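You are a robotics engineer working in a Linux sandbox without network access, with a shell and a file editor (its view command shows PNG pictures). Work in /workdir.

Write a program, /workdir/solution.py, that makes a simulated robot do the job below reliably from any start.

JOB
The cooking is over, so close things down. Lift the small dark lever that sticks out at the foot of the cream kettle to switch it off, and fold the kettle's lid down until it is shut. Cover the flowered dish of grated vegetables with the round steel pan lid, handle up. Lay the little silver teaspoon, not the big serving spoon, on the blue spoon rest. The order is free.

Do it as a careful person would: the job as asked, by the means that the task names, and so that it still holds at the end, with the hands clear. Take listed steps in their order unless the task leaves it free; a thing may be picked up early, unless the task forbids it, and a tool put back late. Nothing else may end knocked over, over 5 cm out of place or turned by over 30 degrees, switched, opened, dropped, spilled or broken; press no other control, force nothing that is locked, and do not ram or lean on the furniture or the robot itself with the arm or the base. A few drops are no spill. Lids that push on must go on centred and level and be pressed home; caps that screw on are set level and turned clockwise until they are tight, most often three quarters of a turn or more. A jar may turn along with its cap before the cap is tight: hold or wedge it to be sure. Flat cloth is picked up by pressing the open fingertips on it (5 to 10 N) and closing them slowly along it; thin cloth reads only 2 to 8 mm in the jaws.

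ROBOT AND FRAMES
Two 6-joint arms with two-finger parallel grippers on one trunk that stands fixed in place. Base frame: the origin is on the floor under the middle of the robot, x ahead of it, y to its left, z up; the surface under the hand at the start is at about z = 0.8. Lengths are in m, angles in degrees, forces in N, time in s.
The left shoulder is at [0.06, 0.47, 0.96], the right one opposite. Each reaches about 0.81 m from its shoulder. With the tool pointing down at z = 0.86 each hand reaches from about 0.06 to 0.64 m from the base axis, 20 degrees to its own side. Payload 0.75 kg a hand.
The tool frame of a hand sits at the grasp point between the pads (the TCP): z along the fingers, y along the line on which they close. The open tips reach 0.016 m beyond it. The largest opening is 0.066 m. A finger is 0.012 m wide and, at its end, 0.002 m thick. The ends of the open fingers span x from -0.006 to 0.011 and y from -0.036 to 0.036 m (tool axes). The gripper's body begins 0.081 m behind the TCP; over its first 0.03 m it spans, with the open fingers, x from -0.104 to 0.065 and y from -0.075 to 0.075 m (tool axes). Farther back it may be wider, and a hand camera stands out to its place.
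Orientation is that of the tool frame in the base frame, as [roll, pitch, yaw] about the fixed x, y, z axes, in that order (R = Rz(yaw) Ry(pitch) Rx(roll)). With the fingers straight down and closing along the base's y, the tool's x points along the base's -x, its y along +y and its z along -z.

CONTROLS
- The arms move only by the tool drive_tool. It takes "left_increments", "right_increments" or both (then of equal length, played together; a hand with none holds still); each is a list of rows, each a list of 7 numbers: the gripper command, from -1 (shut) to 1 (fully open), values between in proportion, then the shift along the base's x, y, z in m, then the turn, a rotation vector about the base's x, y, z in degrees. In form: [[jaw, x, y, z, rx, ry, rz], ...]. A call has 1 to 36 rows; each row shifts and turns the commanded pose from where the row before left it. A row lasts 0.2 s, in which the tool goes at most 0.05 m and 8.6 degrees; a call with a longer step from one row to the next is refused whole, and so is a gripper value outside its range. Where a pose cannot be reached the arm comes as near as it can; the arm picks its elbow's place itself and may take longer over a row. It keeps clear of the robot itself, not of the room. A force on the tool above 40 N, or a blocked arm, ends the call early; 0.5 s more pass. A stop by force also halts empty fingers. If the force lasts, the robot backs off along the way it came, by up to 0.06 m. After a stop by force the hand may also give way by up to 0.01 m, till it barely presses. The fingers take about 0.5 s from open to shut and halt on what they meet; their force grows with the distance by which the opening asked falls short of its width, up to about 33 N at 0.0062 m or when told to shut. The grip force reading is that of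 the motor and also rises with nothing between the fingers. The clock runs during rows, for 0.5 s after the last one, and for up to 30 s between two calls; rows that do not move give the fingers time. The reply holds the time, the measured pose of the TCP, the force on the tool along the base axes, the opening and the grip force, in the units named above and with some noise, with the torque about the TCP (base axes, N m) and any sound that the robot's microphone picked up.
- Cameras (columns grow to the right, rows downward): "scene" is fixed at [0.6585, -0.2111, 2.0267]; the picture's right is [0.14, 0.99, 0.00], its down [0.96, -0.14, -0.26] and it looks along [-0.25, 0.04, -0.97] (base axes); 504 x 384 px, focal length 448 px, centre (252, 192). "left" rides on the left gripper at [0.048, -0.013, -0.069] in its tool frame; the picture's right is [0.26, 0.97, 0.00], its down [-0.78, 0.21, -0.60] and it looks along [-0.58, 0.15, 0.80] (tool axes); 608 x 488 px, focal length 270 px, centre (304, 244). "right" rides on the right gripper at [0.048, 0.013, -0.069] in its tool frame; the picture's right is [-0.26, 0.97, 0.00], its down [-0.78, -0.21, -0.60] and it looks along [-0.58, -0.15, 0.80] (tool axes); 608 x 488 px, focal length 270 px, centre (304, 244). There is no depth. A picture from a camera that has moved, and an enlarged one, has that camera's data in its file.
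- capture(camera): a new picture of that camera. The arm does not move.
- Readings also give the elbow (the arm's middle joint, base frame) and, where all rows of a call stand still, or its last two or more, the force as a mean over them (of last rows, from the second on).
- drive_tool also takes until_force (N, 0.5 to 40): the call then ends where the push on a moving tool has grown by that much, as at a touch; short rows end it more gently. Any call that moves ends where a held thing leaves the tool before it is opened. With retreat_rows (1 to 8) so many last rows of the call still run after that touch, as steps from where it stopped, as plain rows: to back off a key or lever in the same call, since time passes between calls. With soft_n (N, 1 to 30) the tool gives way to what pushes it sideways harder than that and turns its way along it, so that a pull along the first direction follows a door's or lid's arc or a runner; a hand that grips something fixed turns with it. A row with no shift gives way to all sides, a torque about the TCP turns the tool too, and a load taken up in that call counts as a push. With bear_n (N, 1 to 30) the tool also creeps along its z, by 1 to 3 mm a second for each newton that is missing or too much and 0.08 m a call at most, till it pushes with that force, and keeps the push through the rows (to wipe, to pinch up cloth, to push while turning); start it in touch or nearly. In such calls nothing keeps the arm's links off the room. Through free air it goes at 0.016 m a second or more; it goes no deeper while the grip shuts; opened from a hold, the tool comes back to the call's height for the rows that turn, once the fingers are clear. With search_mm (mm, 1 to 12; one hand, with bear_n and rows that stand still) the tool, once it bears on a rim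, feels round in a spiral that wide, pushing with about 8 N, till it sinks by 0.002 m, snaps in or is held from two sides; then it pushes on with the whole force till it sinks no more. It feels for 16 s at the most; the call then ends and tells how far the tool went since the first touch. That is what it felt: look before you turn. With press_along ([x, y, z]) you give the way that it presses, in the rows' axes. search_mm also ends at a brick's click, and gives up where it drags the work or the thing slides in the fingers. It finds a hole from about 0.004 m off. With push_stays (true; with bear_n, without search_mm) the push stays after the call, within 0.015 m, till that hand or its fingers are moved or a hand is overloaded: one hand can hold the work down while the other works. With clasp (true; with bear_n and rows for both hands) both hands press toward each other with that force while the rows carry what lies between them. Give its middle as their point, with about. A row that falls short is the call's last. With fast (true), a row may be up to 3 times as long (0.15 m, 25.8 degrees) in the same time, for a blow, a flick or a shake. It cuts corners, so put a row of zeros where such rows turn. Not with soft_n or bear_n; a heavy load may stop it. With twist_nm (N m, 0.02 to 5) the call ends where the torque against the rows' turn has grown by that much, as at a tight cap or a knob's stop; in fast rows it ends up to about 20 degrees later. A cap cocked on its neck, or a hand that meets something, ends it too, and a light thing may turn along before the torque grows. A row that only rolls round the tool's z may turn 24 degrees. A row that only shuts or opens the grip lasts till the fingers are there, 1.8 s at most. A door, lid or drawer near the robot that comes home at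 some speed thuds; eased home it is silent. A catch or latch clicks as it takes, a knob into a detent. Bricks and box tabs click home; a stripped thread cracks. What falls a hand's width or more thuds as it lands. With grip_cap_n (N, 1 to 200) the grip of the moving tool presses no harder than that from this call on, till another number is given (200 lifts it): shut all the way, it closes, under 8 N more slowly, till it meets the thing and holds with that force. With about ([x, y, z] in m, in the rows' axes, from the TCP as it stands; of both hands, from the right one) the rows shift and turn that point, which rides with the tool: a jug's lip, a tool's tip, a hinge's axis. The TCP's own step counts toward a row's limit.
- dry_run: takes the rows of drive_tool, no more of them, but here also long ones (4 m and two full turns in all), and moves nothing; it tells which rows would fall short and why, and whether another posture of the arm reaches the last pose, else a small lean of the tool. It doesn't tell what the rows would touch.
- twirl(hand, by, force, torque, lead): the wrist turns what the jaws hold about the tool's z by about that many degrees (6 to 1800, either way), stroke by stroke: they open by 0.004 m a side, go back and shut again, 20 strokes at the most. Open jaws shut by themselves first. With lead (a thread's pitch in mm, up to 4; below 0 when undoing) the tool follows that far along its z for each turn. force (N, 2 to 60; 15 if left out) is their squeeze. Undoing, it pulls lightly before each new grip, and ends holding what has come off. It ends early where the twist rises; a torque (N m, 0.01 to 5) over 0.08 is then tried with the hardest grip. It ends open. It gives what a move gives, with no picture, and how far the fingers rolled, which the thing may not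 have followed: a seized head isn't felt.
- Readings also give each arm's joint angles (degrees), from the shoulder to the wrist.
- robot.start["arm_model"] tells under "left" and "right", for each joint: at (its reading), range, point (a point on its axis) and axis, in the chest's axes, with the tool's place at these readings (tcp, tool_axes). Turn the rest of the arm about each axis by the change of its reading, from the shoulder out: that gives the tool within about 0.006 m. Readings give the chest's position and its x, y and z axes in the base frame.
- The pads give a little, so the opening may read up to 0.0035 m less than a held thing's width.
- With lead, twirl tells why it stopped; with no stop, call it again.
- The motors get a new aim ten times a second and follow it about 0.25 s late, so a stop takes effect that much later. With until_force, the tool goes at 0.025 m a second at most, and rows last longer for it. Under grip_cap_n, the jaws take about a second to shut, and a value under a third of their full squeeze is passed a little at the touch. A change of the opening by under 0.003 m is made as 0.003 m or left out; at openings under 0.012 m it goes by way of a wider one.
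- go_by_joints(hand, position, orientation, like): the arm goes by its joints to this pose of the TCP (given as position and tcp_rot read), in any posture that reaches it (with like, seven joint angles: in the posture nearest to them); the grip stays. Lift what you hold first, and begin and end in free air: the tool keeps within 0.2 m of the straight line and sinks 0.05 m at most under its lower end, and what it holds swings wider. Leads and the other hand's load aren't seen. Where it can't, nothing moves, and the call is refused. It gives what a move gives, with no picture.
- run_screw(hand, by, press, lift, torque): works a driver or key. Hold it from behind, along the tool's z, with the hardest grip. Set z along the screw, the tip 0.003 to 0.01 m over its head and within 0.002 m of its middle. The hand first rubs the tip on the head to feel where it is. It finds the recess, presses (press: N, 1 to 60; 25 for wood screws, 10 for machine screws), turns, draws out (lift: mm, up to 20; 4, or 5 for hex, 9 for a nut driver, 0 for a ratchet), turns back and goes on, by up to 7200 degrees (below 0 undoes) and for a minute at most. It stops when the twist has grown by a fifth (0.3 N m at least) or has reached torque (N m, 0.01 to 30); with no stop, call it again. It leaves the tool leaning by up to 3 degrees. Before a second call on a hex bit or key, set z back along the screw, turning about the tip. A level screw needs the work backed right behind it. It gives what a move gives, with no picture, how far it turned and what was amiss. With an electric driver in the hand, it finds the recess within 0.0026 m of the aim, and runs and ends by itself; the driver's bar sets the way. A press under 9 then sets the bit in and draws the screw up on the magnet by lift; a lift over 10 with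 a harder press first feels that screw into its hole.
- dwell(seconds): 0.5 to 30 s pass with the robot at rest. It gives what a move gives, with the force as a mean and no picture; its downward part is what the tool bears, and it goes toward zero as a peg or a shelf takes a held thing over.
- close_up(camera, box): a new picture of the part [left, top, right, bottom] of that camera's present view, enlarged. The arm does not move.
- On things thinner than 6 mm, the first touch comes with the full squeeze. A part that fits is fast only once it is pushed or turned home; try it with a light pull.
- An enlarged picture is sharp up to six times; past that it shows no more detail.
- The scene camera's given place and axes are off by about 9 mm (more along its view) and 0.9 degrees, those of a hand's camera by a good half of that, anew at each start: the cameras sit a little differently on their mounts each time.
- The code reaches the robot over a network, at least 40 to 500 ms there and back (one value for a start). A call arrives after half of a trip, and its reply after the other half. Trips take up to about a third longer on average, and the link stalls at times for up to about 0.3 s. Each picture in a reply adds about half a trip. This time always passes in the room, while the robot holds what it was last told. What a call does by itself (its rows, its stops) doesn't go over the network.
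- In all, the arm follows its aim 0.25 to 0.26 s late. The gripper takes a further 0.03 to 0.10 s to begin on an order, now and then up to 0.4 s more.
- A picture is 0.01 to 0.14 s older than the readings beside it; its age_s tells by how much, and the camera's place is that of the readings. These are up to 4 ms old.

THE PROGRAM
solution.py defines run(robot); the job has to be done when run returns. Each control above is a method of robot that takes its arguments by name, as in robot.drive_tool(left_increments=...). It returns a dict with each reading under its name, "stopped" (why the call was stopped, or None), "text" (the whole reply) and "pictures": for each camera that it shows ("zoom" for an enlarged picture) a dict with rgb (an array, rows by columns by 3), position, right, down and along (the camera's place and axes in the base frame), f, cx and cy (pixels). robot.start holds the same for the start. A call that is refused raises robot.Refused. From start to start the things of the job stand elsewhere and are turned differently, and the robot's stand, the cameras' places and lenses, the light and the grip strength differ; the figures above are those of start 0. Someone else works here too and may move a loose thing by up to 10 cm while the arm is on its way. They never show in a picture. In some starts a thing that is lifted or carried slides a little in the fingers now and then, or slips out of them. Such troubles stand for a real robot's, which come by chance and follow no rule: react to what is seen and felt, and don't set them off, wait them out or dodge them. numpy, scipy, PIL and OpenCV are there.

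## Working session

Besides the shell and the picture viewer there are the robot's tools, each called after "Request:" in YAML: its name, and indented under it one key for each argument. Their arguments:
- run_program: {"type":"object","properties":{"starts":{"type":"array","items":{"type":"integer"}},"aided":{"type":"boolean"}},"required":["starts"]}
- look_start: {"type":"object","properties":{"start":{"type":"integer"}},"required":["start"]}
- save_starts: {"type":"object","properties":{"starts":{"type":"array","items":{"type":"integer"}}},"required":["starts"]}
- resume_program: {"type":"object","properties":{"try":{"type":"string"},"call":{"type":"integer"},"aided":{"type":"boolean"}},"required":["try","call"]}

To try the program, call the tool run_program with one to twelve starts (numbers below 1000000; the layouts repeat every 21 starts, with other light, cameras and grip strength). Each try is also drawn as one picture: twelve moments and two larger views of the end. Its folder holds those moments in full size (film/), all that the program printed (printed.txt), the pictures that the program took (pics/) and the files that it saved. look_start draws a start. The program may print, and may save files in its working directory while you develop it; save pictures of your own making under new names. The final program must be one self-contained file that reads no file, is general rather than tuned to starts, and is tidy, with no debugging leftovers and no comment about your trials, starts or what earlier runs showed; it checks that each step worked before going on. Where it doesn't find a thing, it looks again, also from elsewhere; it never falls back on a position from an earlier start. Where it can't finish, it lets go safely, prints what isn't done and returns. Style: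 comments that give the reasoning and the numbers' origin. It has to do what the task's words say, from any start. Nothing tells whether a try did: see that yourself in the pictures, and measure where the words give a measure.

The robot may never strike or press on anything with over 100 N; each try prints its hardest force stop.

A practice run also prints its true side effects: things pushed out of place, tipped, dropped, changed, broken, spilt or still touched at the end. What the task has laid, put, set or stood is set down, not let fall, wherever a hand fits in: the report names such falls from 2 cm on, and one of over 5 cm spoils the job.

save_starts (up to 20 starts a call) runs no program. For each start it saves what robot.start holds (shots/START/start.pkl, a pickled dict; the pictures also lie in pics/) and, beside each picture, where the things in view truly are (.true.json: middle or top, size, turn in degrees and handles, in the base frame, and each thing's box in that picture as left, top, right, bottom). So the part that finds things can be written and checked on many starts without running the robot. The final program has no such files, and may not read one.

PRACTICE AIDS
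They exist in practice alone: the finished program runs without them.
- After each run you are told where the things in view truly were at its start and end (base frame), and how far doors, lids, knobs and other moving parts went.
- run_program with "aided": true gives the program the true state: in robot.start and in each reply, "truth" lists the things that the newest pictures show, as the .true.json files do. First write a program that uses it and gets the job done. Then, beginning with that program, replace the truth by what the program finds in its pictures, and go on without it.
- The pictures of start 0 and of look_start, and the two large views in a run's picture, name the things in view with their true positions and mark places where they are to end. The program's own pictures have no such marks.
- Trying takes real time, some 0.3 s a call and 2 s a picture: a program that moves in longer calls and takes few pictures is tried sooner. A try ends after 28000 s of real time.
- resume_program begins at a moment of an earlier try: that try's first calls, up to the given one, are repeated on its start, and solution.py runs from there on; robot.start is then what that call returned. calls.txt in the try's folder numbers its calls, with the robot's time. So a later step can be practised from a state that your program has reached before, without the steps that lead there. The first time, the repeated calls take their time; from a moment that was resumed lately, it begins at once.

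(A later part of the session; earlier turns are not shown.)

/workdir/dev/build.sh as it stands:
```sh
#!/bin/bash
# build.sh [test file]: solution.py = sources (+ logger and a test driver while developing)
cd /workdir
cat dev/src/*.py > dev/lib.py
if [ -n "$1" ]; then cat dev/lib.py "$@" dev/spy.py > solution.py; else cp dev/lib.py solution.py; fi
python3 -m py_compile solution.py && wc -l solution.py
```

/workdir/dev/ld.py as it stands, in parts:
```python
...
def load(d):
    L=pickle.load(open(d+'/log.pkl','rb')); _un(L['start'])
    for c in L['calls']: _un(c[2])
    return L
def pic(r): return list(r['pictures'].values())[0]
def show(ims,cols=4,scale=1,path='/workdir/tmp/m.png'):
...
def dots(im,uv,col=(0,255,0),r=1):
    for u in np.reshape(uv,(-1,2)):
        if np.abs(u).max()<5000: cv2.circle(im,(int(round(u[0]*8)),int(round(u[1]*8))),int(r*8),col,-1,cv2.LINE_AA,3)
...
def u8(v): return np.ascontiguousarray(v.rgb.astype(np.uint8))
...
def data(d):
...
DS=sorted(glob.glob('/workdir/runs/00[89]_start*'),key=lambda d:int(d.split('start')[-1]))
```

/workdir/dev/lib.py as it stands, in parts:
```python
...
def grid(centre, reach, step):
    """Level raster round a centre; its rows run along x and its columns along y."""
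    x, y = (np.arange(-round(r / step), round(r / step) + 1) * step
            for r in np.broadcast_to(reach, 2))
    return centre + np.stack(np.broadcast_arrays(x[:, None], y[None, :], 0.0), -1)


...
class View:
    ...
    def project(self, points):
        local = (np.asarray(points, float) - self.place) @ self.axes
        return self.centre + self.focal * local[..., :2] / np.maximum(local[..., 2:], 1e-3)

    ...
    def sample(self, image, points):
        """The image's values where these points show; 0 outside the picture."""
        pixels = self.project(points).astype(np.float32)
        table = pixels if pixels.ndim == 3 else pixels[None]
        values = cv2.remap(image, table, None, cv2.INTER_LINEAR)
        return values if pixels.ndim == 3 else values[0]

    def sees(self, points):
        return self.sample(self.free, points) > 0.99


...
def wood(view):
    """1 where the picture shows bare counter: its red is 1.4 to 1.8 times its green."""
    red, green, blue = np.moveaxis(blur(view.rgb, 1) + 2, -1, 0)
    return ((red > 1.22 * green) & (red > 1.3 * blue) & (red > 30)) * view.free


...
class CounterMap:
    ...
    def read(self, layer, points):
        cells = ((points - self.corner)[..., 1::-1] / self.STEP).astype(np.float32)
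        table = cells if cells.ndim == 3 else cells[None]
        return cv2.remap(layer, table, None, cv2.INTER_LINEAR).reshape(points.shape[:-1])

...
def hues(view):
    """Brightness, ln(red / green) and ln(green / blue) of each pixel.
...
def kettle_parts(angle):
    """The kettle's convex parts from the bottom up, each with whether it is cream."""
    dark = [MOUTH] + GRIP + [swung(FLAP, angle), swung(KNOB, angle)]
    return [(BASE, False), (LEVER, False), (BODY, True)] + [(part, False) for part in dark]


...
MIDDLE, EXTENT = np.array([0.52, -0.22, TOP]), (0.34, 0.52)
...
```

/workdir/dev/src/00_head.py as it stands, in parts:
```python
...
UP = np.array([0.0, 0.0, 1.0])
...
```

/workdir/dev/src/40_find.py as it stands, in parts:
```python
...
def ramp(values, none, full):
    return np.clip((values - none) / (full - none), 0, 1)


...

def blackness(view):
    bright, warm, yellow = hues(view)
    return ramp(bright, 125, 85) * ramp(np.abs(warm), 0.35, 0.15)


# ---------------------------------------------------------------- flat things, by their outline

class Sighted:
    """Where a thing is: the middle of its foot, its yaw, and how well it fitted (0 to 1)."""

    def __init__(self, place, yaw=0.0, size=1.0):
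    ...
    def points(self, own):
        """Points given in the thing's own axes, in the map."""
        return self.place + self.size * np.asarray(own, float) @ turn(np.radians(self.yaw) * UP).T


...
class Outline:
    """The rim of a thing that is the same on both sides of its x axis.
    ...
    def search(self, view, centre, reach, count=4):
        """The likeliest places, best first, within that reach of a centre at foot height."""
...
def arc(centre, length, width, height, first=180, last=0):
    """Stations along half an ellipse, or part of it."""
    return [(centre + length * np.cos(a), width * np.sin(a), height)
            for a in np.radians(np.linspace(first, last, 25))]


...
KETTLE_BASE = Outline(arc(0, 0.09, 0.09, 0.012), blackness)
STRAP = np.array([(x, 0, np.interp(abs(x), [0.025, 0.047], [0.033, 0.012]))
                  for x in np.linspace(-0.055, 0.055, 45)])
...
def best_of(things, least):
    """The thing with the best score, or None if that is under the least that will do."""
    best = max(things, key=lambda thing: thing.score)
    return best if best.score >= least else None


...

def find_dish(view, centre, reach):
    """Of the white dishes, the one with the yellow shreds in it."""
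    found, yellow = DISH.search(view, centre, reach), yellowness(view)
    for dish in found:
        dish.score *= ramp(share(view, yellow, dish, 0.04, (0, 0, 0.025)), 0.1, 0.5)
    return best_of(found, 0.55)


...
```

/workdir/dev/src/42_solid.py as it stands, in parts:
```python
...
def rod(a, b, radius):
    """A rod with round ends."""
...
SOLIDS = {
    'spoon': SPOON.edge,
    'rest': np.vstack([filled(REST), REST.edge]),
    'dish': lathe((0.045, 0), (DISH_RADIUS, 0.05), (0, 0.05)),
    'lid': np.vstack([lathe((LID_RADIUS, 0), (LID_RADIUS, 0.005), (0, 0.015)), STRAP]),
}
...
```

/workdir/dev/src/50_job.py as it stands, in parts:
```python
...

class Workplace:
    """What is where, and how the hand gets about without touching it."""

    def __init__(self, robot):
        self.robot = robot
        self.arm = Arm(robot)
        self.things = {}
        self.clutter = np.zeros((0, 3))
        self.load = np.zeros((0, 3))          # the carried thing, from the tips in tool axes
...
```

```bash
cd /workdir && ls runs/010_start4 runs/010_start4/film | head -40; cat runs/010_start4/printed.txt; cat > tmp/v.py <<'E'
import sys; sys.path.insert(0,'/workdir/dev')
from ld import *
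L=load('/workdir/runs/010_start4')
P=[(i,c[0],c[1].get('camera')) for i,c in enumerate(L['calls']) if c[0] in('capture','close_up')]
print(P)
E
python3 tmp/v.py; cat dev/t_data.py; cat tmp/a.py; python3 -c "
import pickle;L=pickle.load(open('/workdir/runs/010_start4/log.pkl','rb'))
for t in L['start']['truth']: print(t)"
```

```text
runs/010_start4:
calls.txt
film
film.png
log.pkl
pics
printed.txt
solution.py

runs/010_start4/film:
00_0s.png
01_15s.png
02_35s.png
03_52s.png
04_68s.png
05_75s.png
06_79s.png
07_83s.png
08_86s.png
09_92s.png
10_102s.png
11_103s.png
in now 13.8 tip [ -2.2  -0.4 -18.7] F [-3.4, -10.1, 2.0] 
1 now 13.4 tip [ -2.2  -0.5 -18.4] F [-2.8, -9.4, -2.8] 
2 now 13.2 tip [ -2.   -0.3 -17.5] F [3.3, 15.6, -11.3] 
3 now 9.3 tip [ -3.   -0.4 -14. ] F [2.6, 9.6, -11.1] 
4 now 1.9 tip [-1.3  1.5 -7.1] F [-2.1, -4.0, -9.0] 
5 now 0.0 tip [-0.5 -2.1 -7.4] F [3.4, 11.6, -10.9] 
out now 0.0 tip [-47.8   2.4  54. ] F [-1.4, -7.1, -1.1] 
82 now 81.8 tip [ 4.8  2.8 98. ] F [-12.9, -13.7, -5.9] 
70 now -0.0 tip [24.8 -1.1 94. ] F [-13.7, -15.2, -7.2] 
55 now -0.0 tip [48.4  1.3 83.8] F [-13.2, -16.8, -6.4] 
40 now -0.0 tip [68.6 -0.4 69.8] F [-10.3, -13.8, -3.2] 
25 now -0.0 tip [83.  -0.1 48.7] F [-15.0, -19.2, -6.6] 
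15 now -0.0 tip [92.2  0.8 34.8] F [-0.4, -2.2, 3.7] 
8 now -0.0 tip [94.6  1.1 21.8] F [2.1, 1.4, 7.4] 
4 now -0.0 tip [96.9  2.  18. ] F [2.1, 2.2, 8.2] 
0 now -0.0 tip [97.9  2.9 12.8] F [1.1, 3.1, 10.7] 
-3 now -0.0 tip [98.9  2.8  9.5] F [-0.8, 4.2, 11.7] 
up now 9.8 tip [97.5 -2.  33. ] F [-21.9, -23.1, -7.2] 
calls 86 pics 45 cpu 14
[(1, 'capture', 'scene'), (2, 'close_up', 'scene'), (3, 'close_up', 'scene'), (4, 'close_up', 'scene'), (5, 'close_up', 'scene'), (6, 'close_up', 'scene'), (7, 'close_up', 'scene'), (9, 'capture', 'right'), (11, 'capture', 'right'), (13, 'capture', 'right'), (15, 'capture', 'right'), (19, 'capture', 'right'), (23, 'capture', 'right'), (29, 'capture', 'right'), (31, 'capture', 'right'), (33, 'capture', 'right'), (35, 'capture', 'right'), (37, 'capture', 'right'), (39, 'capture', 'right'), (42, 'capture', 'right'), (47, 'capture', 'right'), (49, 'capture', 'right'), (50, 'capture', 'scene'), (52, 'capture', 'right'), (53, 'capture', 'scene'), (55, 'capture', 'right'), (56, 'capture', 'scene'), (58, 'capture', 'right'), (59, 'capture', 'scene'), (61, 'capture', 'right'), (62, 'capture', 'scene'), (64, 'capture', 'right'), (65, 'capture', 'scene'), (67, 'capture', 'right'), (68, 'capture', 'scene'), (70, 'capture', 'right'), (71, 'capture', 'scene'), (73, 'capture', 'right'), (74, 'capture', 'scene'), (76, 'capture', 'right'), (77, 'capture', 'scene'), (79, 'capture', 'scene'), (82, 'capture', 'right'), (84, 'capture', 'scene'), (85, 'close_up', 'scene')]
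def run(robot):
    a=Arm(robot); T=robot.truth
    def go(*P,**k):
        n=len(LOG['calls']); a.move(*P,**k); mark('move',goal=P[-1],got=a.pose,n=len(LOG['calls'])-n,within=k.get('within'))
    go(hand_pose([0.27,-0.45,1.1],0),hand_pose([0.2,-0.7,1.08],-45),speed=.2)
    sv=scene_view(robot,np.array([.52,-.22,TOP]),(.32,.52),0.0011); mark('survey',view=sv.__dict__|{'rgb':sv.rgb.clip(0,255).astype(np.uint8),'free':sv.free.astype(np.uint8)})
    m=CounterMap([sv],np.array([.52,-.2,TOP]),(.4,.6))
    C=lambda n:np.array(T[n]['centre'])
    for n in ('kettle lid','steel pan lid','teaspoon','spoon rest','flowered bowl'):
        if n in T:
            v=scene_view(robot,C(n)-[0,0,.12*(n=='kettle lid')],.12 if n=='kettle lid' else .1,0.0006 if 0 else .0009 if n=='kettle lid' else .0008); mark('zoom',name=n,view=v.__dict__|{'rgb':v.rgb.clip(0,255).astype(np.uint8),'free':v.free.astype(np.uint8)})
    def reg(q,v,name):
        n=len(a.sightings); v=v.moved(*a.camera(q))
        c,u,H=m.locate(v,*((8,.07) if n==0 else (4,.03) if n<3 else (0,0)))
        tip=lambda w:w.place+w.axes@a.lens.T@(TIP-a.mount)
        if c>.65: a.learn(q,u,H)
        mark('look',name=name,c=c,miss=tip(u)-tip(v),rmiss=turn_vector(u.axes@v.axes.T),seen=(u.place,u.axes),H=H,q=q,view=v.moved(*a.camera(q)).__dict__|{'rgb':v.rgb.astype(np.uint8),'free':v.free.astype(np.uint8)})
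        return '%s %.2f %.1f;'%(name,c,np.linalg.norm(tip(u)-tip(v))*1e3)
    S=[]
    for P in (hand_pose([.33,-.56,.97],10,5),hand_pose([.40,-.42,.94],-70,20,0),hand_pose([.36,-.42,.93],75,15,0),hand_pose([.30,-.25,.97],40,15)):
        go(P); S.append((a.joints,a.picture()))
    a.mount=find_mount([v for _,v in S],a.lens,a.opening)
    out=[reg(q,v,'cal') for q,v in S]
    def look(name,*P,**k):
        go(*P,**k); out.append(reg(a.joints,a.picture(),name))
    K=C('kettle lid')+[0,.053,0]; K[2]=TOP
    look('kside',hand_pose(K+[-.16,-.2,.22],50,35))
    lever=K+.1145*heading(210)+[0,0,.033]
    look('lever1',hand_pose(lever-.07*heading(30)+[0,0,.1],30,25),within=.0015)
    look('lever2',hand_pose(lever-.045*heading(30)+[0,0,.04],30,45),within=.0015)
    go(hand_pose(lever-.08*heading(30)+[0,0,.12],30,25))
    sp=C('teaspoon'); y=wrap(T['teaspoon']['yaw']-30,180)+30
    lean=20 if gap(sp,K)<.24 else 0
    look('spoon1',hand_pose(sp+[-.02,-.02,.1],y,lean,bearing(K-sp)),within=.0015)
    a.set_opening(.03)
    look('spoon2',hand_pose(sp+[-.005,-.005,.04],y,lean,bearing(K-sp)),within=.0015)
    a.set_opening(.066)
    look('rest',hand_pose(sp+[-.02,-.04,.12],y,lean,bearing(K-sp)),hand_pose(C('spoon rest')+[0,0,.1],0),within=.0015)
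    L=C('steel pan lid')
    look('lid1',hand_pose(L+[-.17,-.16,.12],30,25),within=.0015)
    look('lid2',hand_pose(L-.055*heading(41)+[0,0,.065],41,42),within=.0015)
    go(hand_pose(L+[-.17,-.16,.12],30,25))
    mark('end',errors=a.errors,mount=a.mount,lens=a.lens,truth=T)
    print(' '.join(out))
    print([(n[2]['n'],round(float(np.linalg.norm((n[2]['goal']-n[2]['got'])[:3]))*1e3,1)) for n in LOG['notes'] if n[1]=='move'])
import sys; sys.path.insert(0,'dev')
from ld import *
import lib
def bo(things,least):
    things=sorted(things,key=lambda t:-t.score); b=things[0]; b.second=max([t.score for t in things if gap(t.place,b.place)>.02]+[0]); return b
lib.best_of=bo
C=np.array([.52,-.22,TOP]); res={}; ims=[]
for d in DS:
    D=data(d); v=D['survey']; T=D['truth0']; s=d[-7:]
    for n,fn in (('teaspoon',find_spoon),('spoon rest',find_rest),('flowered bowl',find_dish),('steel pan lid',find_lid)):
        t=time.time(); f=fn(v,C,(.34,.5)); c=np.array(T[n]['centre'])
        res[d,n]=f
        s+=' | %s %.1fs %.2f/%.2f %4.0f %4.0f'%(n[:5],time.time()-t,f.score,f.second,*((f.place-c)[:2]*1e3))
    K=res[d,'kettle']=find_kettle(v,C,(.32,.5)); print(s,'K %.2f %.0f'%(K.score,K.yaw),((K.place-T['kettle lid']['pivot']-[0,.062,0])[:2]*1e3).round())
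pickle.dump(res,open('tmp/res.pkl','wb'))
{'name': 'kettle switch', 'centre': [0.344, 0.025, 0.829], 'handles': [[0.339, 0.022, 0.831]], 'moves': 'turns', 'axis': [0.5, -0.87, 0.0], 'pivot': [0.377, 0.044, 0.838], 'now': 14.0, 'shut_open': [0.0, 14.0]}
{'name': 'kettle lid', 'centre': [0.441, 0.027, 1.072], 'handles': [[0.44, 0.006, 1.092]], 'moves': 'turns', 'axis': [1.0, 0.0, 0.0], 'pivot': [0.44, 0.018, 1.015], 'now': 81.7, 'shut_open': [0.0, 82.0]}
{'name': 'steel pan lid', 'centre': [0.66, -0.132, 0.817], 'size': [0.164, 0.164, 0.035], 'yaw': -90.0, 'tilt': 0, 'foot_top_z': [0.8, 0.835], 'handles': [[0.66, -0.132, 0.831]]}
{'name': 'flowered bowl', 'centre': [0.46, -0.15, 0.825], 'size': [0.175, 0.172, 0.05], 'yaw': -90.0, 'tilt': 0, 'foot_top_z': [0.8, 0.85]}
{'name': 'teaspoon', 'centre': [0.25, -0.14, 0.807], 'size': [0.14, 0.029, 0.014], 'yaw': -102.0, 'tilt': 0, 'foot_top_z': [0.8, 0.814], 'handles': [[0.254, -0.121, 0.807]]}
{'name': 'spoon rest', 'centre': [0.388, -0.375, 0.814], 'size': [0.218, 0.095, 0.028], 'yaw': 78.0, 'tilt': 0, 'foot_top_z': [0.8, 0.828]}
{'name': 'place mat', 'centre': [0.362, 0.605, 0.803], 'size': [0.42, 0.25, 0.006], 'yaw': -90.0, 'tilt': 0, 'foot_top_z': [0.8, 0.806]}
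{'name': 'kettle', 'centre': [0.44, 0.048, 0.914], 'size': [0.219, 0.156, 0.196], 'yaw': -90.0, 'tilt': 0, 'foot_top_z': [0.816, 1.012], 'handles': [[0.44, -0.045, 0.929]]}
```

View /workdir/start0/pics/000_scene.png

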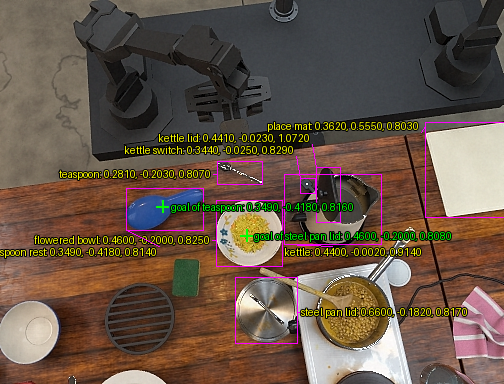

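```bash
cd /workdir && cat > tmp/v.py <<'E'
import sys; sys.path.insert(0,'/workdir/dev')
from ld import *
L=load('/workdir/runs/010_start4')
ims=[pic(L['calls'][i][2])['rgb'] for i in (19,23,29,39,42,47,49,82,85)]
show(ims,3,.75)
E
python3 tmp/v.py
```

```text
(no output)
```

View /workdir/tmp/m.png

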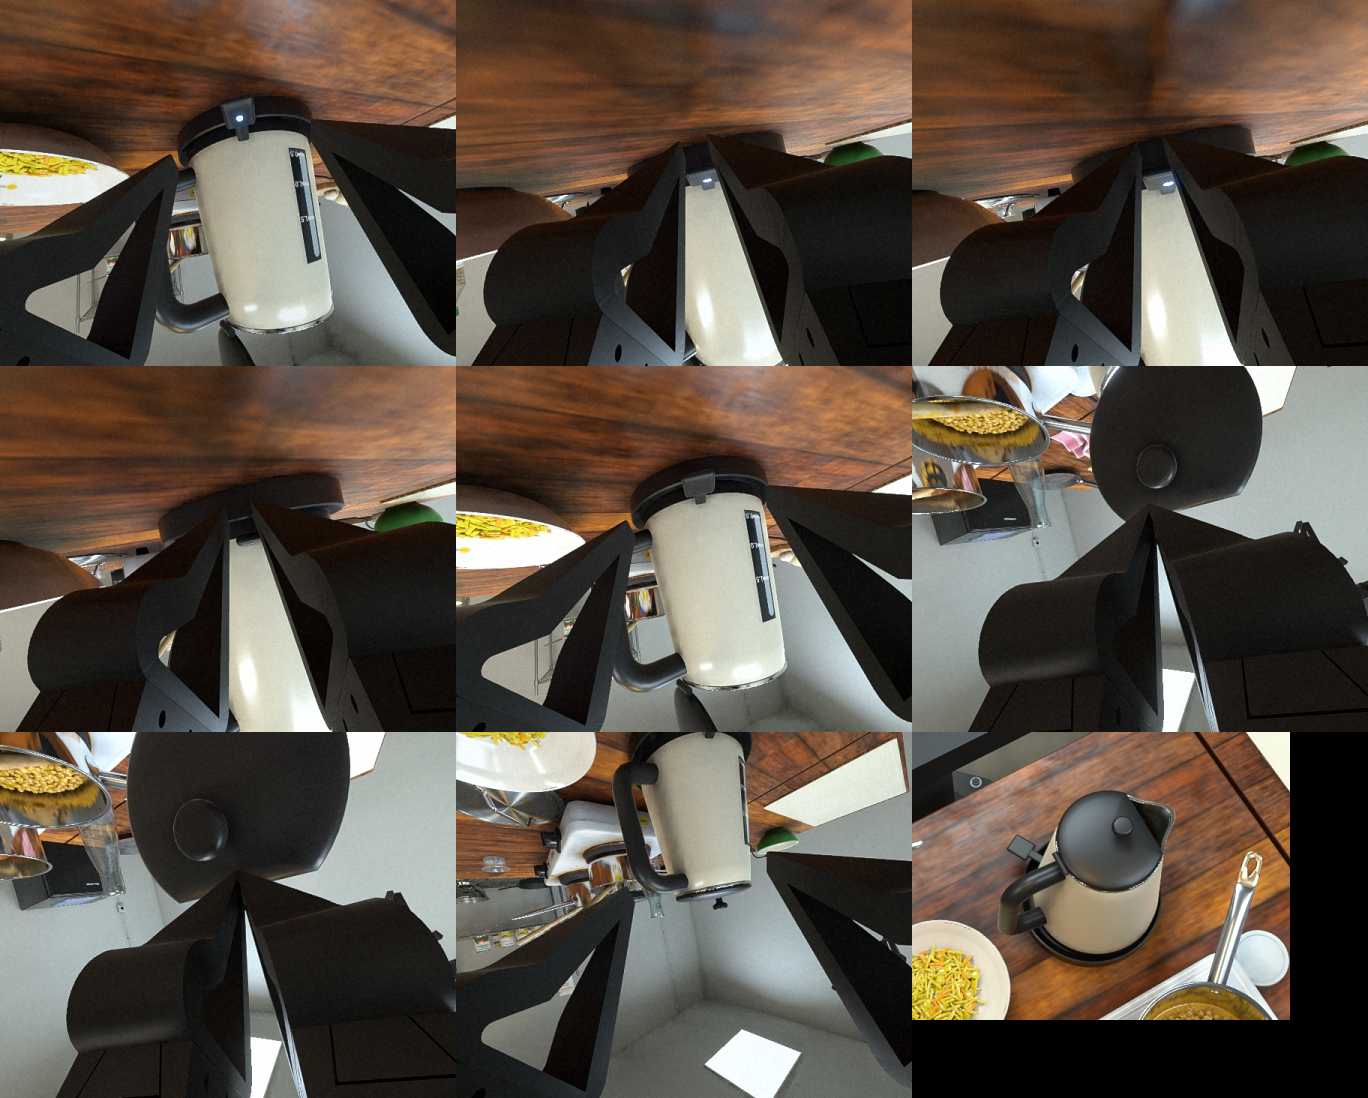

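```bash
cd /workdir && cat > tmp/v.py <<'E'
import sys; sys.path.insert(0,'/workdir/dev')
from ld import *
L=load('/workdir/runs/010_start4')
for i in (34,36,38,48,51,54,78,80):
    r=L['calls'][i][2]; print(i,[k for k in r.keys() if 'sound' in k or 'hear' in k], r['text'][:90].replace('\n',' | '),'...', r['text'][-200:].replace('\n',' | '))
print(L['calls'][51][2]['text'])
print(L['calls'][51][2].keys())
E
python3 tmp/v.py | cut -c1-700; sed -n 48,56p runs/010_start4/calls.txt | cut -c1-200
```

```text
34 [] time: 53.2 | left_position: [0.3008, 0.4697, 1.1961] | left_tcp_rot: [179.8, -0.4, -180.0] | lef ... t_elbow: [0.1329, -0.2661, 1.1761] | right joints allow a turn about the tool's z of: [50.0, -290.0] | chest position: [0.0001, 0.0, 0.9598] | chest axes: [[1.0, 0.0, 0.0], [0.0, 1.0, 0.0], [0.0, 0.0, 1.0]]
36 [] time: 54.7 | left_position: [0.3008, 0.4697, 1.1961] | left_tcp_rot: [179.8, -0.4, -180.0] | lef ... 9, -0.2679, 1.178] | right joints allow a turn about the tool's z of: [50.0, -290.0] | chest position: [-0.0, -0.0001, 0.9598] | chest axes: [[1.0, 0.0, 0.0001], [0.0, 1.0, 0.0001], [-0.0001, -0.0001, 1.0]]
38 ['heard'] time: 56.1 | left_position: [0.3008, 0.4698, 1.1961] | left_tcp_rot: [179.8, -0.4, -180.0] | lef ... .134, -0.2689, 1.179] | right joints allow a turn about the tool's z of: [50.0, -290.0] | chest position: [0.0001, 0.0, 0.9598] | chest axes: [[1.0, 0.0, 0.0], [0.0, 1.0, 0.0], [0.0, 0.0, 1.0]] | heard: click
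48 [] time: 72.2 | left_position: [0.3008, 0.4698, 1.1961] | left_tcp_rot: [179.8, -0.4, -180.0] | lef ... _elbow: [0.1699, -0.3612, 1.2242] | right joints allow a turn about the tool's z of: [210.0, -130.0] | chest position: [0.0001, 0.0, 0.9598] | chest axes: [[1.0, 0.0, 0.0], [0.0, 1.0, 0.0], [0.0, 0.0, 1.0]]
51 [] time: 74.3 | left_position: [0.3008, 0.4698, 1.1961] | left_tcp_rot: [179.8, -0.4, -180.0] | lef ... ht_elbow: [0.179, -0.345, 1.2132] | right joints allow a turn about the tool's z of: [210.0, -140.0] | chest position: [0.0001, 0.0, 0.9598] | chest axes: [[1.0, 0.0, 0.0], [0.0, 1.0, 0.0], [0.0, 0.0, 1.0]]
54 [] time: 76.3 | left_position: [0.3008, 0.4698, 1.1961] | left_tcp_rot: [179.8, -0.4, -180.0] | lef ... _elbow: [0.1849, -0.3291, 1.2011] | right joints allow a turn about the tool's z of: [210.0, -140.0] | chest position: [0.0001, 0.0, 0.9598] | chest axes: [[1.0, 0.0, 0.0], [0.0, 1.0, 0.0], [0.0, 0.0, 1.0]]
78 [] time: 91.5 | left_position: [0.3008, 0.4698, 1.1961] | left_tcp_rot: [179.8, -0.4, -180.0] | lef ... ow: [0.201, -0.2889, 1.1621] | right joints allow a turn about the tool's z of: [200.0, -140.0] | chest position: [-0.0, 0.0, 0.9598] | chest axes: [[1.0, 0.0, 0.0001], [0.0, 1.0, 0.0], [-0.0001, 0.0, 1.0]]
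80 ['heard'] time: 94.2 | left_position: [0.3008, 0.4698, 1.1961] | left_tcp_rot: [179.8, -0.4, -180.0] | lef ... 01, -0.2889, 1.1621] | right joints allow a turn about the tool's z of: [200.0, -150.0] | chest position: [0.0001, 0.0, 0.9598] | chest axes: [[1.0, 0.0, 0.0], [0.0, 1.0, 0.0], [0.0, 0.0, 1.0]] | heard: click
time: 74.3
left_position: [0.3008, 0.4698, 1.1961]
left_tcp_rot: [179.8, -0.4, -180.0]
left_contact_force: [-0.7, -0.6, 0.4]
left_moment: [-0.01, 0.0, 0.0]
left_width: 0.0661
left_finger_force: 0.1
left_joint angles: [0.2, -16.4, 0.0, 80.4, -0.2, 116.4, 0.1]
left_elbow: [0.0321, 0.47, 1.2651]
right_position: [0.4366, 0.0295, 1.119]
right_tcp_rot: [178.0, 56.1, -110.5]
right_contact_force: [-13.7, -15.2, -7.2]
right_moment: [0.05, -0.04, -0.03]
right_width: 0.0
right_finger_force: 14.3
right_joint angles: [46.5, 23.0, 0.0, 63.6, 30.6, 44.3, -36.5]
right_elbow: [0.179, -0.345, 1.2132]
right joints allow a turn about the tool's z of: [210.0, -140.0]
chest position: [0.0001, 0.0, 0.9598]
chest axes: [[1.0, 0.0, 0.0], [0.0, 1.0, 0.0], [0.0, 0.0, 1.0]]
dict_keys(['stopped', 'text', 'time', 'left_position', 'left_tcp_rot', 'left_contact_force', 'left_moment', 'left_width', 'left_finger_force', 'left_joint angles', 'left_elbow', 'right_position', 'right_tcp_rot', 'right_contact_force', 'right_moment', 'right_width', 'right_finger_force', 'right_joint angles', 'right_elbow', "right joints allow a turn about the tool's z of", 'chest position', 'chest axes', 'truth', 'pictures'])
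48 70.3 s capture
49 72.2 s drive_tool
50 72.4 s capture
51 72.7 s capture
52 74.3 s drive_tool
53 74.4 s capture
54 74.7 s capture
55 76.3 s drive_tool
56 76.5 s capture
```

```bash
cd /workdir && cat > tmp/v.py <<'E'
import sys; sys.path.insert(0,'/workdir/dev')
from ld import *
L=load('/workdir/runs/010_start4')
for i,c in enumerate(L['calls']):
    r=c[2]
    if 'heard' in r or 'heard' in r.get('text',''): print(i,c[0],r.get('heard'),r['text'][-60:])
for i in range(48,57):
    r=L['calls'][i][2]; print(i,L['calls'][i][0],r.get('time'),[(t['name'],t['now']) for t in r.get('truth') or [] if 'now' in t], r['text'][:100].replace('\n','|'))
show([pic(L['calls'][i][2])['rgb'] for i in (52,55,58)]+[cv2.resize(pic(L['calls'][i][2])['rgb'][110:270,230:440],None,fx=2.8,fy=2.8) for i in (50,53,56)],3,.6)
E
python3 tmp/v.py | cut -c1-400
```

```text
38 drive_tool click 0, 0.0, 0.0], [0.0, 1.0, 0.0], [0.0, 0.0, 1.0]]
heard: click
80 drive_tool click 0, 0.0, 0.0], [0.0, 1.0, 0.0], [0.0, 0.0, 1.0]]
heard: click
48 drive_tool 72.2 [('kettle switch', 0.0), ('kettle lid', 81.8), ('small plate knob', -0.0)] time: 72.2|left_position: [0.3008, 0.4698, 1.1961]|left_tcp_rot: [179.8, -0.4, -180.0]|left_contact_
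49 capture None [('kettle switch', 0.0), ('kettle lid', 81.8), ('small plate knob', -0.0)] taken
50 capture None [('kettle switch', 0.0), ('kettle lid', 81.8), ('small plate knob', -0.0)] taken
51 drive_tool 74.3 [('kettle switch', 0.0), ('kettle lid', 71.1), ('small plate knob', -0.0)] time: 74.3|left_position: [0.3008, 0.4698, 1.1961]|left_tcp_rot: [179.8, -0.4, -180.0]|left_contact_
52 capture None [('kettle switch', 0.0), ('kettle lid', 44.7), ('small plate knob', -0.0)] taken
53 capture None [('kettle lid', -0.0), ('small plate knob', -0.0)] taken
54 drive_tool 76.3 [('kettle lid', -0.0), ('small plate knob', -0.0)] time: 76.3|left_position: [0.3008, 0.4698, 1.1961]|left_tcp_rot: [179.8, -0.4, -180.0]|left_contact_
55 capture None [('kettle lid', -0.0), ('small plate knob', -0.0)] taken
56 capture None [('kettle lid', -0.0), ('small plate knob', -0.0)] taken
```

View /workdir/tmp/m.png

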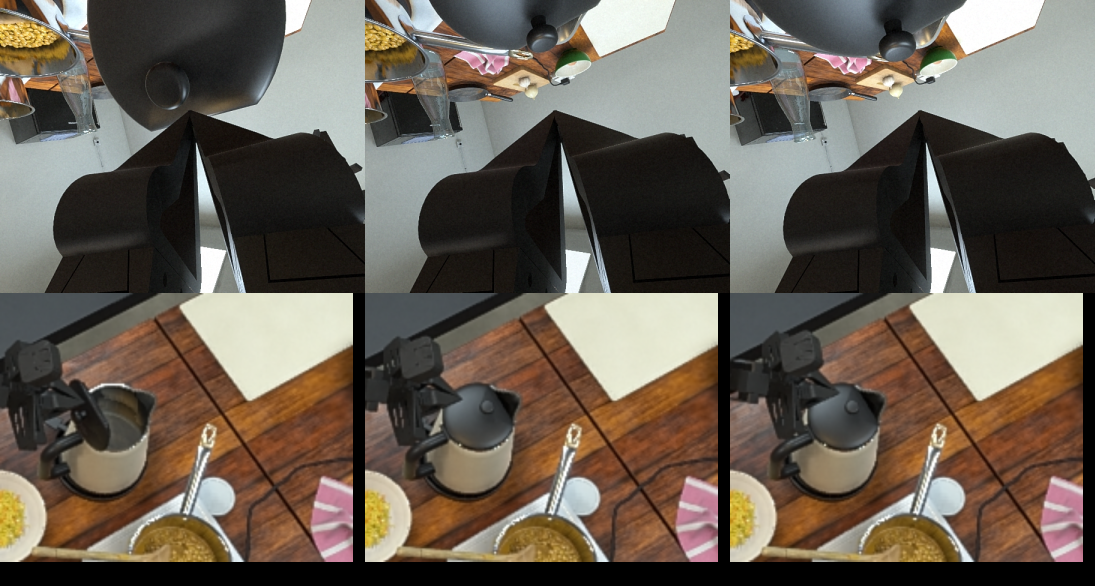

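```bash
cd /workdir && cat > tmp/v.py <<'E'
import sys; sys.path.insert(0,'/workdir/dev')
from ld import *
res=pickle.load(open('tmp/res.pkl','rb'))
ims=[]
for d in DS[:8]:
    D=data(d); v=D['survey']; L=res[d,'steel pan lid']
    g=grid(L.place+[0,.08,.15],(.17,.2),.001)
    im=v.sample(v.rgb,g); ims.append(im)
    b,w,y=hues(v)
    P=L.place+np.array([[-.082,-.007,.257]])
    print(d[-7:],[ (round(float(v.sample(x,P+[[.02,.04,-.028]])[0]),2)) for x in (b,w,y)], 'spoon yaw',res[d,'teaspoon'].yaw, D['truth0']['teaspoon']['yaw'],'rest',res[d,'spoon rest'].yaw,D['truth0']['spoon rest']['yaw'])
show(ims,4,.9)
E
python3 tmp/v.py
```

```text
_start0 [188.48, 0.13, 0.31] spoon yaw 237.53347941206454 -123.0 rest 282.6158014308275 -77.0
_start1 [206.11, 0.08, 0.25] spoon yaw 276.92440662617105 -83.0 rest 136.97928080394138 138.0
_start3 [202.8, 0.07, 0.27] spoon yaw 261.59027698527274 -99.0 rest 79.4095330020188 79.0
_start5 [183.38, 0.11, 0.3] spoon yaw 278.41735385729265 -82.0 rest 122.03712993190334 122.0
_start7 [193.54, 0.1, 0.25] spoon yaw 69.06060448381162 69.0 rest 50.301977333028866 51.0
_start8 [204.55, 0.12, 0.31] spoon yaw 238.04197122694245 -122.0 rest 351.7956837380434 -8.0
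_start9 [211.89, 0.09, 0.27] spoon yaw 95.70337862275333 95.0 rest 177.38553029140684 177.0
start11 [207.48, 0.12, 0.26] spoon yaw 153.0710383347508 152.0 rest 265.0522919744803 -95.0
```

View /workdir/tmp/m.png

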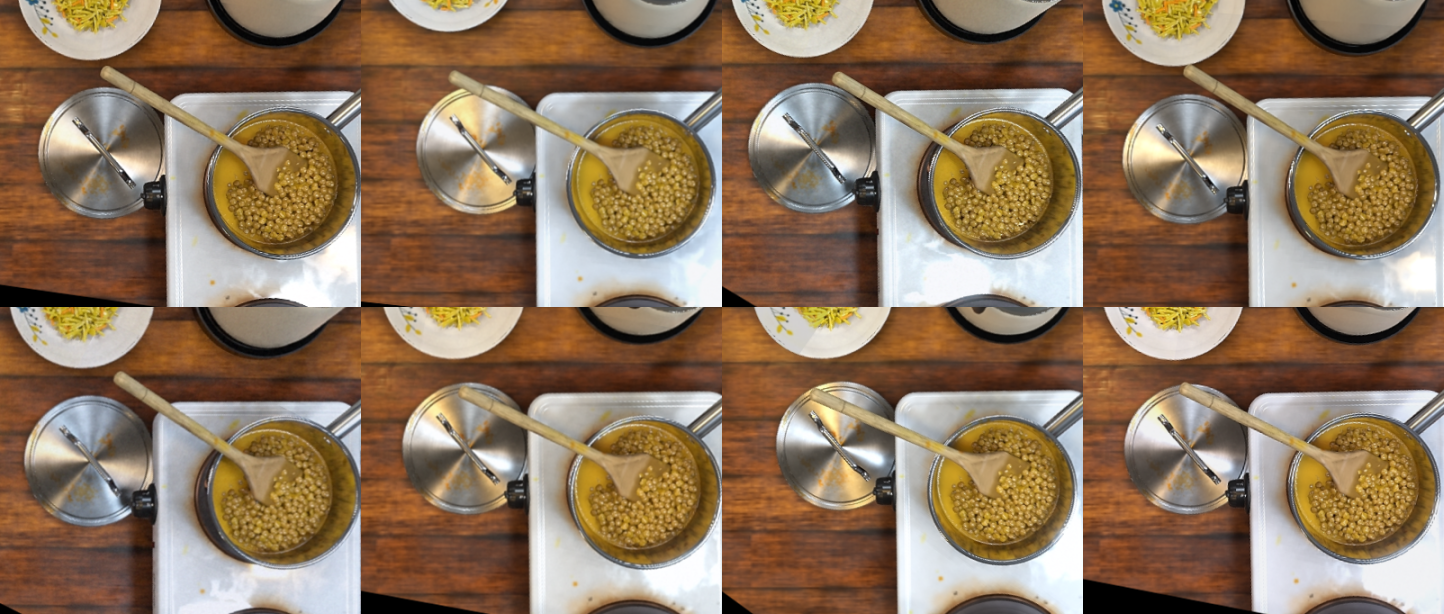

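```bash
cd /workdir && python3 - <<'E'
import re
p='dev/src/40_find.py'; s=open(p).read()
s=s.replace('''def blackness(view):
    bright, warm, yellow = hues(view)
    return ramp(bright, 125, 85) * ramp(np.abs(warm), 0.35, 0.15)
''','''def blackness(view):
    bright, warm, _ = hues(view)
    return ramp(bright, 125, 85) * ramp(np.abs(warm), 0.35, 0.15)


def paleness(view):
    """Pale, bare wood, which has about 0.1 and 0.3."""
    bright, warm, yellow = hues(view)
    return ramp(bright, 90, 140) * ramp(warm, 0.35, 0.2) * ramp(np.abs(yellow - 0.38), 0.3, 0.15)
''')
s=s.replace('''STRAP = np.array(''','''# The wooden spoon stands in the pot, so its handle reaches out high above the counter.
STIRRER = Outline(arc(-0.067, 0.008, 0.008, 0.255, 180, 90) + [(0.07, 0.0065, 0.17), (0.1, 0.02, 0.15)],
                  paleness, neck=-0.02)
STRAP = np.array(''')
s=s.replace('''def find_dish(view''','''def find_stirrer(view, centre, reach):
    return best_of(STIRRER.search(view, centre, reach), 0.4)


def find_dish(view''')
open(p,'w').write(s)
p='dev/src/42_solid.py'; s=open(p).read()
s=s.replace("""    'lid': np.vstack""","""    'stirrer': rod([-0.075, 0, 0.26], [0.1, 0, 0.15], 0.011),
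    'lid': np.vstack""")
open(p,'w').write(s)
E
dev/build.sh dev/t_k.py; cat > tmp/v.py <<'E'
import sys; sys.path.insert(0,'/workdir/dev')
from ld import *
res=pickle.load(open('tmp/res.pkl','rb'))
ims=[]
for d in DS:
    D=data(d); v=D['survey']; L=res[d,'steel pan lid']
    t=time.time(); F=STIRRER.search(v,MIDDLE,EXTENT); f=F[0]
    im=u8(v); dots(im,v.project(f.points(STIRRER.edge)))
    c=np.int32(v.project(f.points([0,0,.2]))); ims.append(im[max(c[1]-110,0):c[1]+110,c[0]-130:c[0]+130])
    print(d[-7:],'%.1fs'%(time.time()-t),[round(x.score,2) for x in F],(f.points([-.075,0,.257])-L.place).round(3),round(f.yaw))
show(ims,5,1)
E
python3 tmp/v.py
```

```text
1151 solution.py
_start0 1.5s [0.82, 0.79, 0.63, 0.57] [-0.068  0.017  0.257] 63
_start1 1.5s [0.75, 0.7, 0.61, 0.54] [-0.07   0.019  0.257] 62
_start3 1.4s [0.81, 0.79, 0.59, 0.59] [-0.067  0.012  0.257] 63
_start5 1.5s [0.81, 0.79, 0.64, 0.57] [-0.064  0.013  0.257] 64
_start7 1.2s [0.77, 0.76, 0.64, 0.58] [-0.084 -0.01   0.257] 62
_start8 1.1s [0.79, 0.73, 0.63, 0.56] [-0.067  0.018  0.257] 63
_start9 1.2s [0.8, 0.6, 0.59, 0.54] [-0.069  0.019  0.257] 63
start11 1.2s [0.82, 0.69, 0.58, 0.53] [-0.071  0.015  0.257] 63
start18 1.2s [0.73, 0.72, 0.6, 0.56] [-0.064  0.013  0.257] 63
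start19 1.1s [0.75, 0.68, 0.59, 0.52] [-0.068  0.012  0.257] 65
```

View /workdir/tmp/m.png

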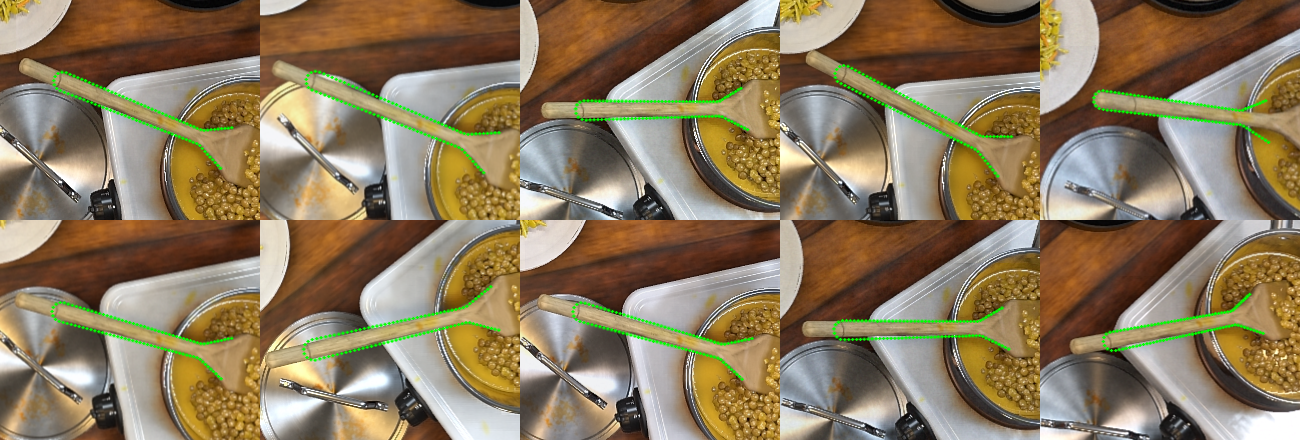

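```bash
cd /workdir && python3 - <<'E'
p='dev/src/40_find.py'; s=open(p).read()
s=s.replace('''arc(-0.067, 0.008, 0.008, 0.255, 180, 90) + [(0.07, 0.0065, 0.17), (0.1, 0.02, 0.15)],
                  paleness, neck=-0.02)''','''arc(-0.092, 0.008, 0.008, 0.255, 180, 90) + [(0.072, 0.0065, 0.152), (0.1, 0.02, 0.135)],
                  paleness, neck=-0.02)''')
open(p,'w').write(s)
p='dev/src/42_solid.py'; s=open(p).read()
s=s.replace("rod([-0.075, 0, 0.26], [0.1, 0, 0.15], 0.011)","rod([-0.098, 0, 0.258], [0.1, 0, 0.135], 0.011)")
open(p,'w').write(s)
p='dev/src/50_job.py'; s=open(p).read()
s=s.replace('''class Workplace:''','''def find_clutter(view, solids):
    """Points on whatever stands on the counter besides the known solids.

    One picture tells no heights.  Small things (a sponge, a trivet) are taken as 0.035 m
    high, large ones (the hob) as 0.09 m, which is what they measured from the side.
    """
    step = 0.005
    raster = grid(MIDDLE + 0.01 * UP, np.add(EXTENT, 0.05), step)
    known = np.zeros(view.free.shape, np.uint8)
    for solid in solids:
        cv2.fillConvexPoly(known, cv2.convexHull(np.int32(view.project(solid))), 1)
    known = cv2.dilate(view.sample(known, raster), np.ones((5, 5))) > 0
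    bare = np.uint8(view.sample(wood(view), raster) > 0.3)
    counter = np.zeros_like(bare)
    boards = cv2.findNonZero(cv2.morphologyEx(bare, cv2.MORPH_OPEN, np.ones((7, 7))))
    if boards is not None:
        cv2.fillConvexPoly(counter, cv2.convexHull(boards), 1)
    other = cv2.erode(counter, np.ones((3, 3))) & (1 - bare) & view.sees(raster) & ~known
    other = cv2.morphologyEx(other, cv2.MORPH_OPEN, np.ones((4, 4)))
    _, labels, sizes, _ = cv2.connectedComponentsWithStats(other)
    heights = np.where(sizes[labels, cv2.CC_STAT_AREA] * step ** 2 > 0.03, 0.09, 0.035)
    return np.vstack([raster[(other > 0) & (heights >= z)] + (z - 0.01) * UP
                      for z in (0.005, 0.02, 0.035, 0.055, 0.075, 0.09)])


class Workplace:''')
open(p,'w').write(s)
E
dev/build.sh dev/t_k.py; cat > tmp/v.py <<'E'
import sys; sys.path.insert(0,'/workdir/dev')
from ld import *
res=pickle.load(open('tmp/res.pkl','rb'))
ims=[]
for d in DS:
    D=data(d); v=D['survey']; L=res[d,'steel pan lid']
    t=time.time(); F=STIRRER.search(v,MIDDLE,EXTENT); f=F[0]
    S=[res[d,a].points(SOLIDS[b]) for a,b in (('steel pan lid','lid'),('teaspoon','spoon'),('spoon rest','rest'),('flowered bowl','dish'))]
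    K=res[d,'kettle']; S+=[K.points(p) for p,_ in kettle_parts(82)]+[f.points(SOLIDS['stirrer'])]
    C=find_clutter(v,S)
    im=u8(v); dots(im,v.project(C[np.abs(C[:,2]-.805)<.001]),(0,255,0),1.5); dots(im,v.project(C[np.abs(C[:,2]-.89)<.001]*[1,1,0]+[0,0,.805]),(255,0,255),1.5)
    ims.append(im)
    print(d[-7:],'%.1fs'%(time.time()-t),[round(x.score,2) for x in F],(f.points([-.1,0,.257])-L.place).round(3),round(f.yaw),len(C))
show(ims[:6],3,.42)
E
python3 tmp/v.py
```

```text
1176 solution.py
_start0 1.4s [0.81, 0.67, 0.63, 0.54] [-0.084 -0.011  0.257] 63 11286
_start1 1.5s [0.8, 0.63, 0.58, 0.56] [-0.082 -0.008  0.257] 62 5889
_start3 1.2s [0.85, 0.65, 0.59, 0.53] [-0.08  -0.008  0.257] 63 4098
_start5 1.2s [0.84, 0.66, 0.63, 0.61] [-0.079 -0.011  0.257] 64 12534
_start7 1.2s [0.82, 0.82, 0.65, 0.59] [-0.081 -0.006  0.257] 63 12603
_start8 1.3s [0.81, 0.81, 0.67, 0.52] [-0.078 -0.004  0.257] 63 6654
_start9 1.2s [0.71, 0.68, 0.61, 0.53] [-0.078 -0.003  0.257] 63 11487
start11 0.9s [0.8, 0.62, 0.55, 0.51] [-0.084 -0.011  0.257] 63 12138
start18 0.9s [0.84, 0.6, 0.54, 0.51] [-0.079 -0.009  0.257] 63 11877
start19 1.0s [0.81, 0.8, 0.59, 0.48] [-0.08  -0.007  0.257] 64 5247
```

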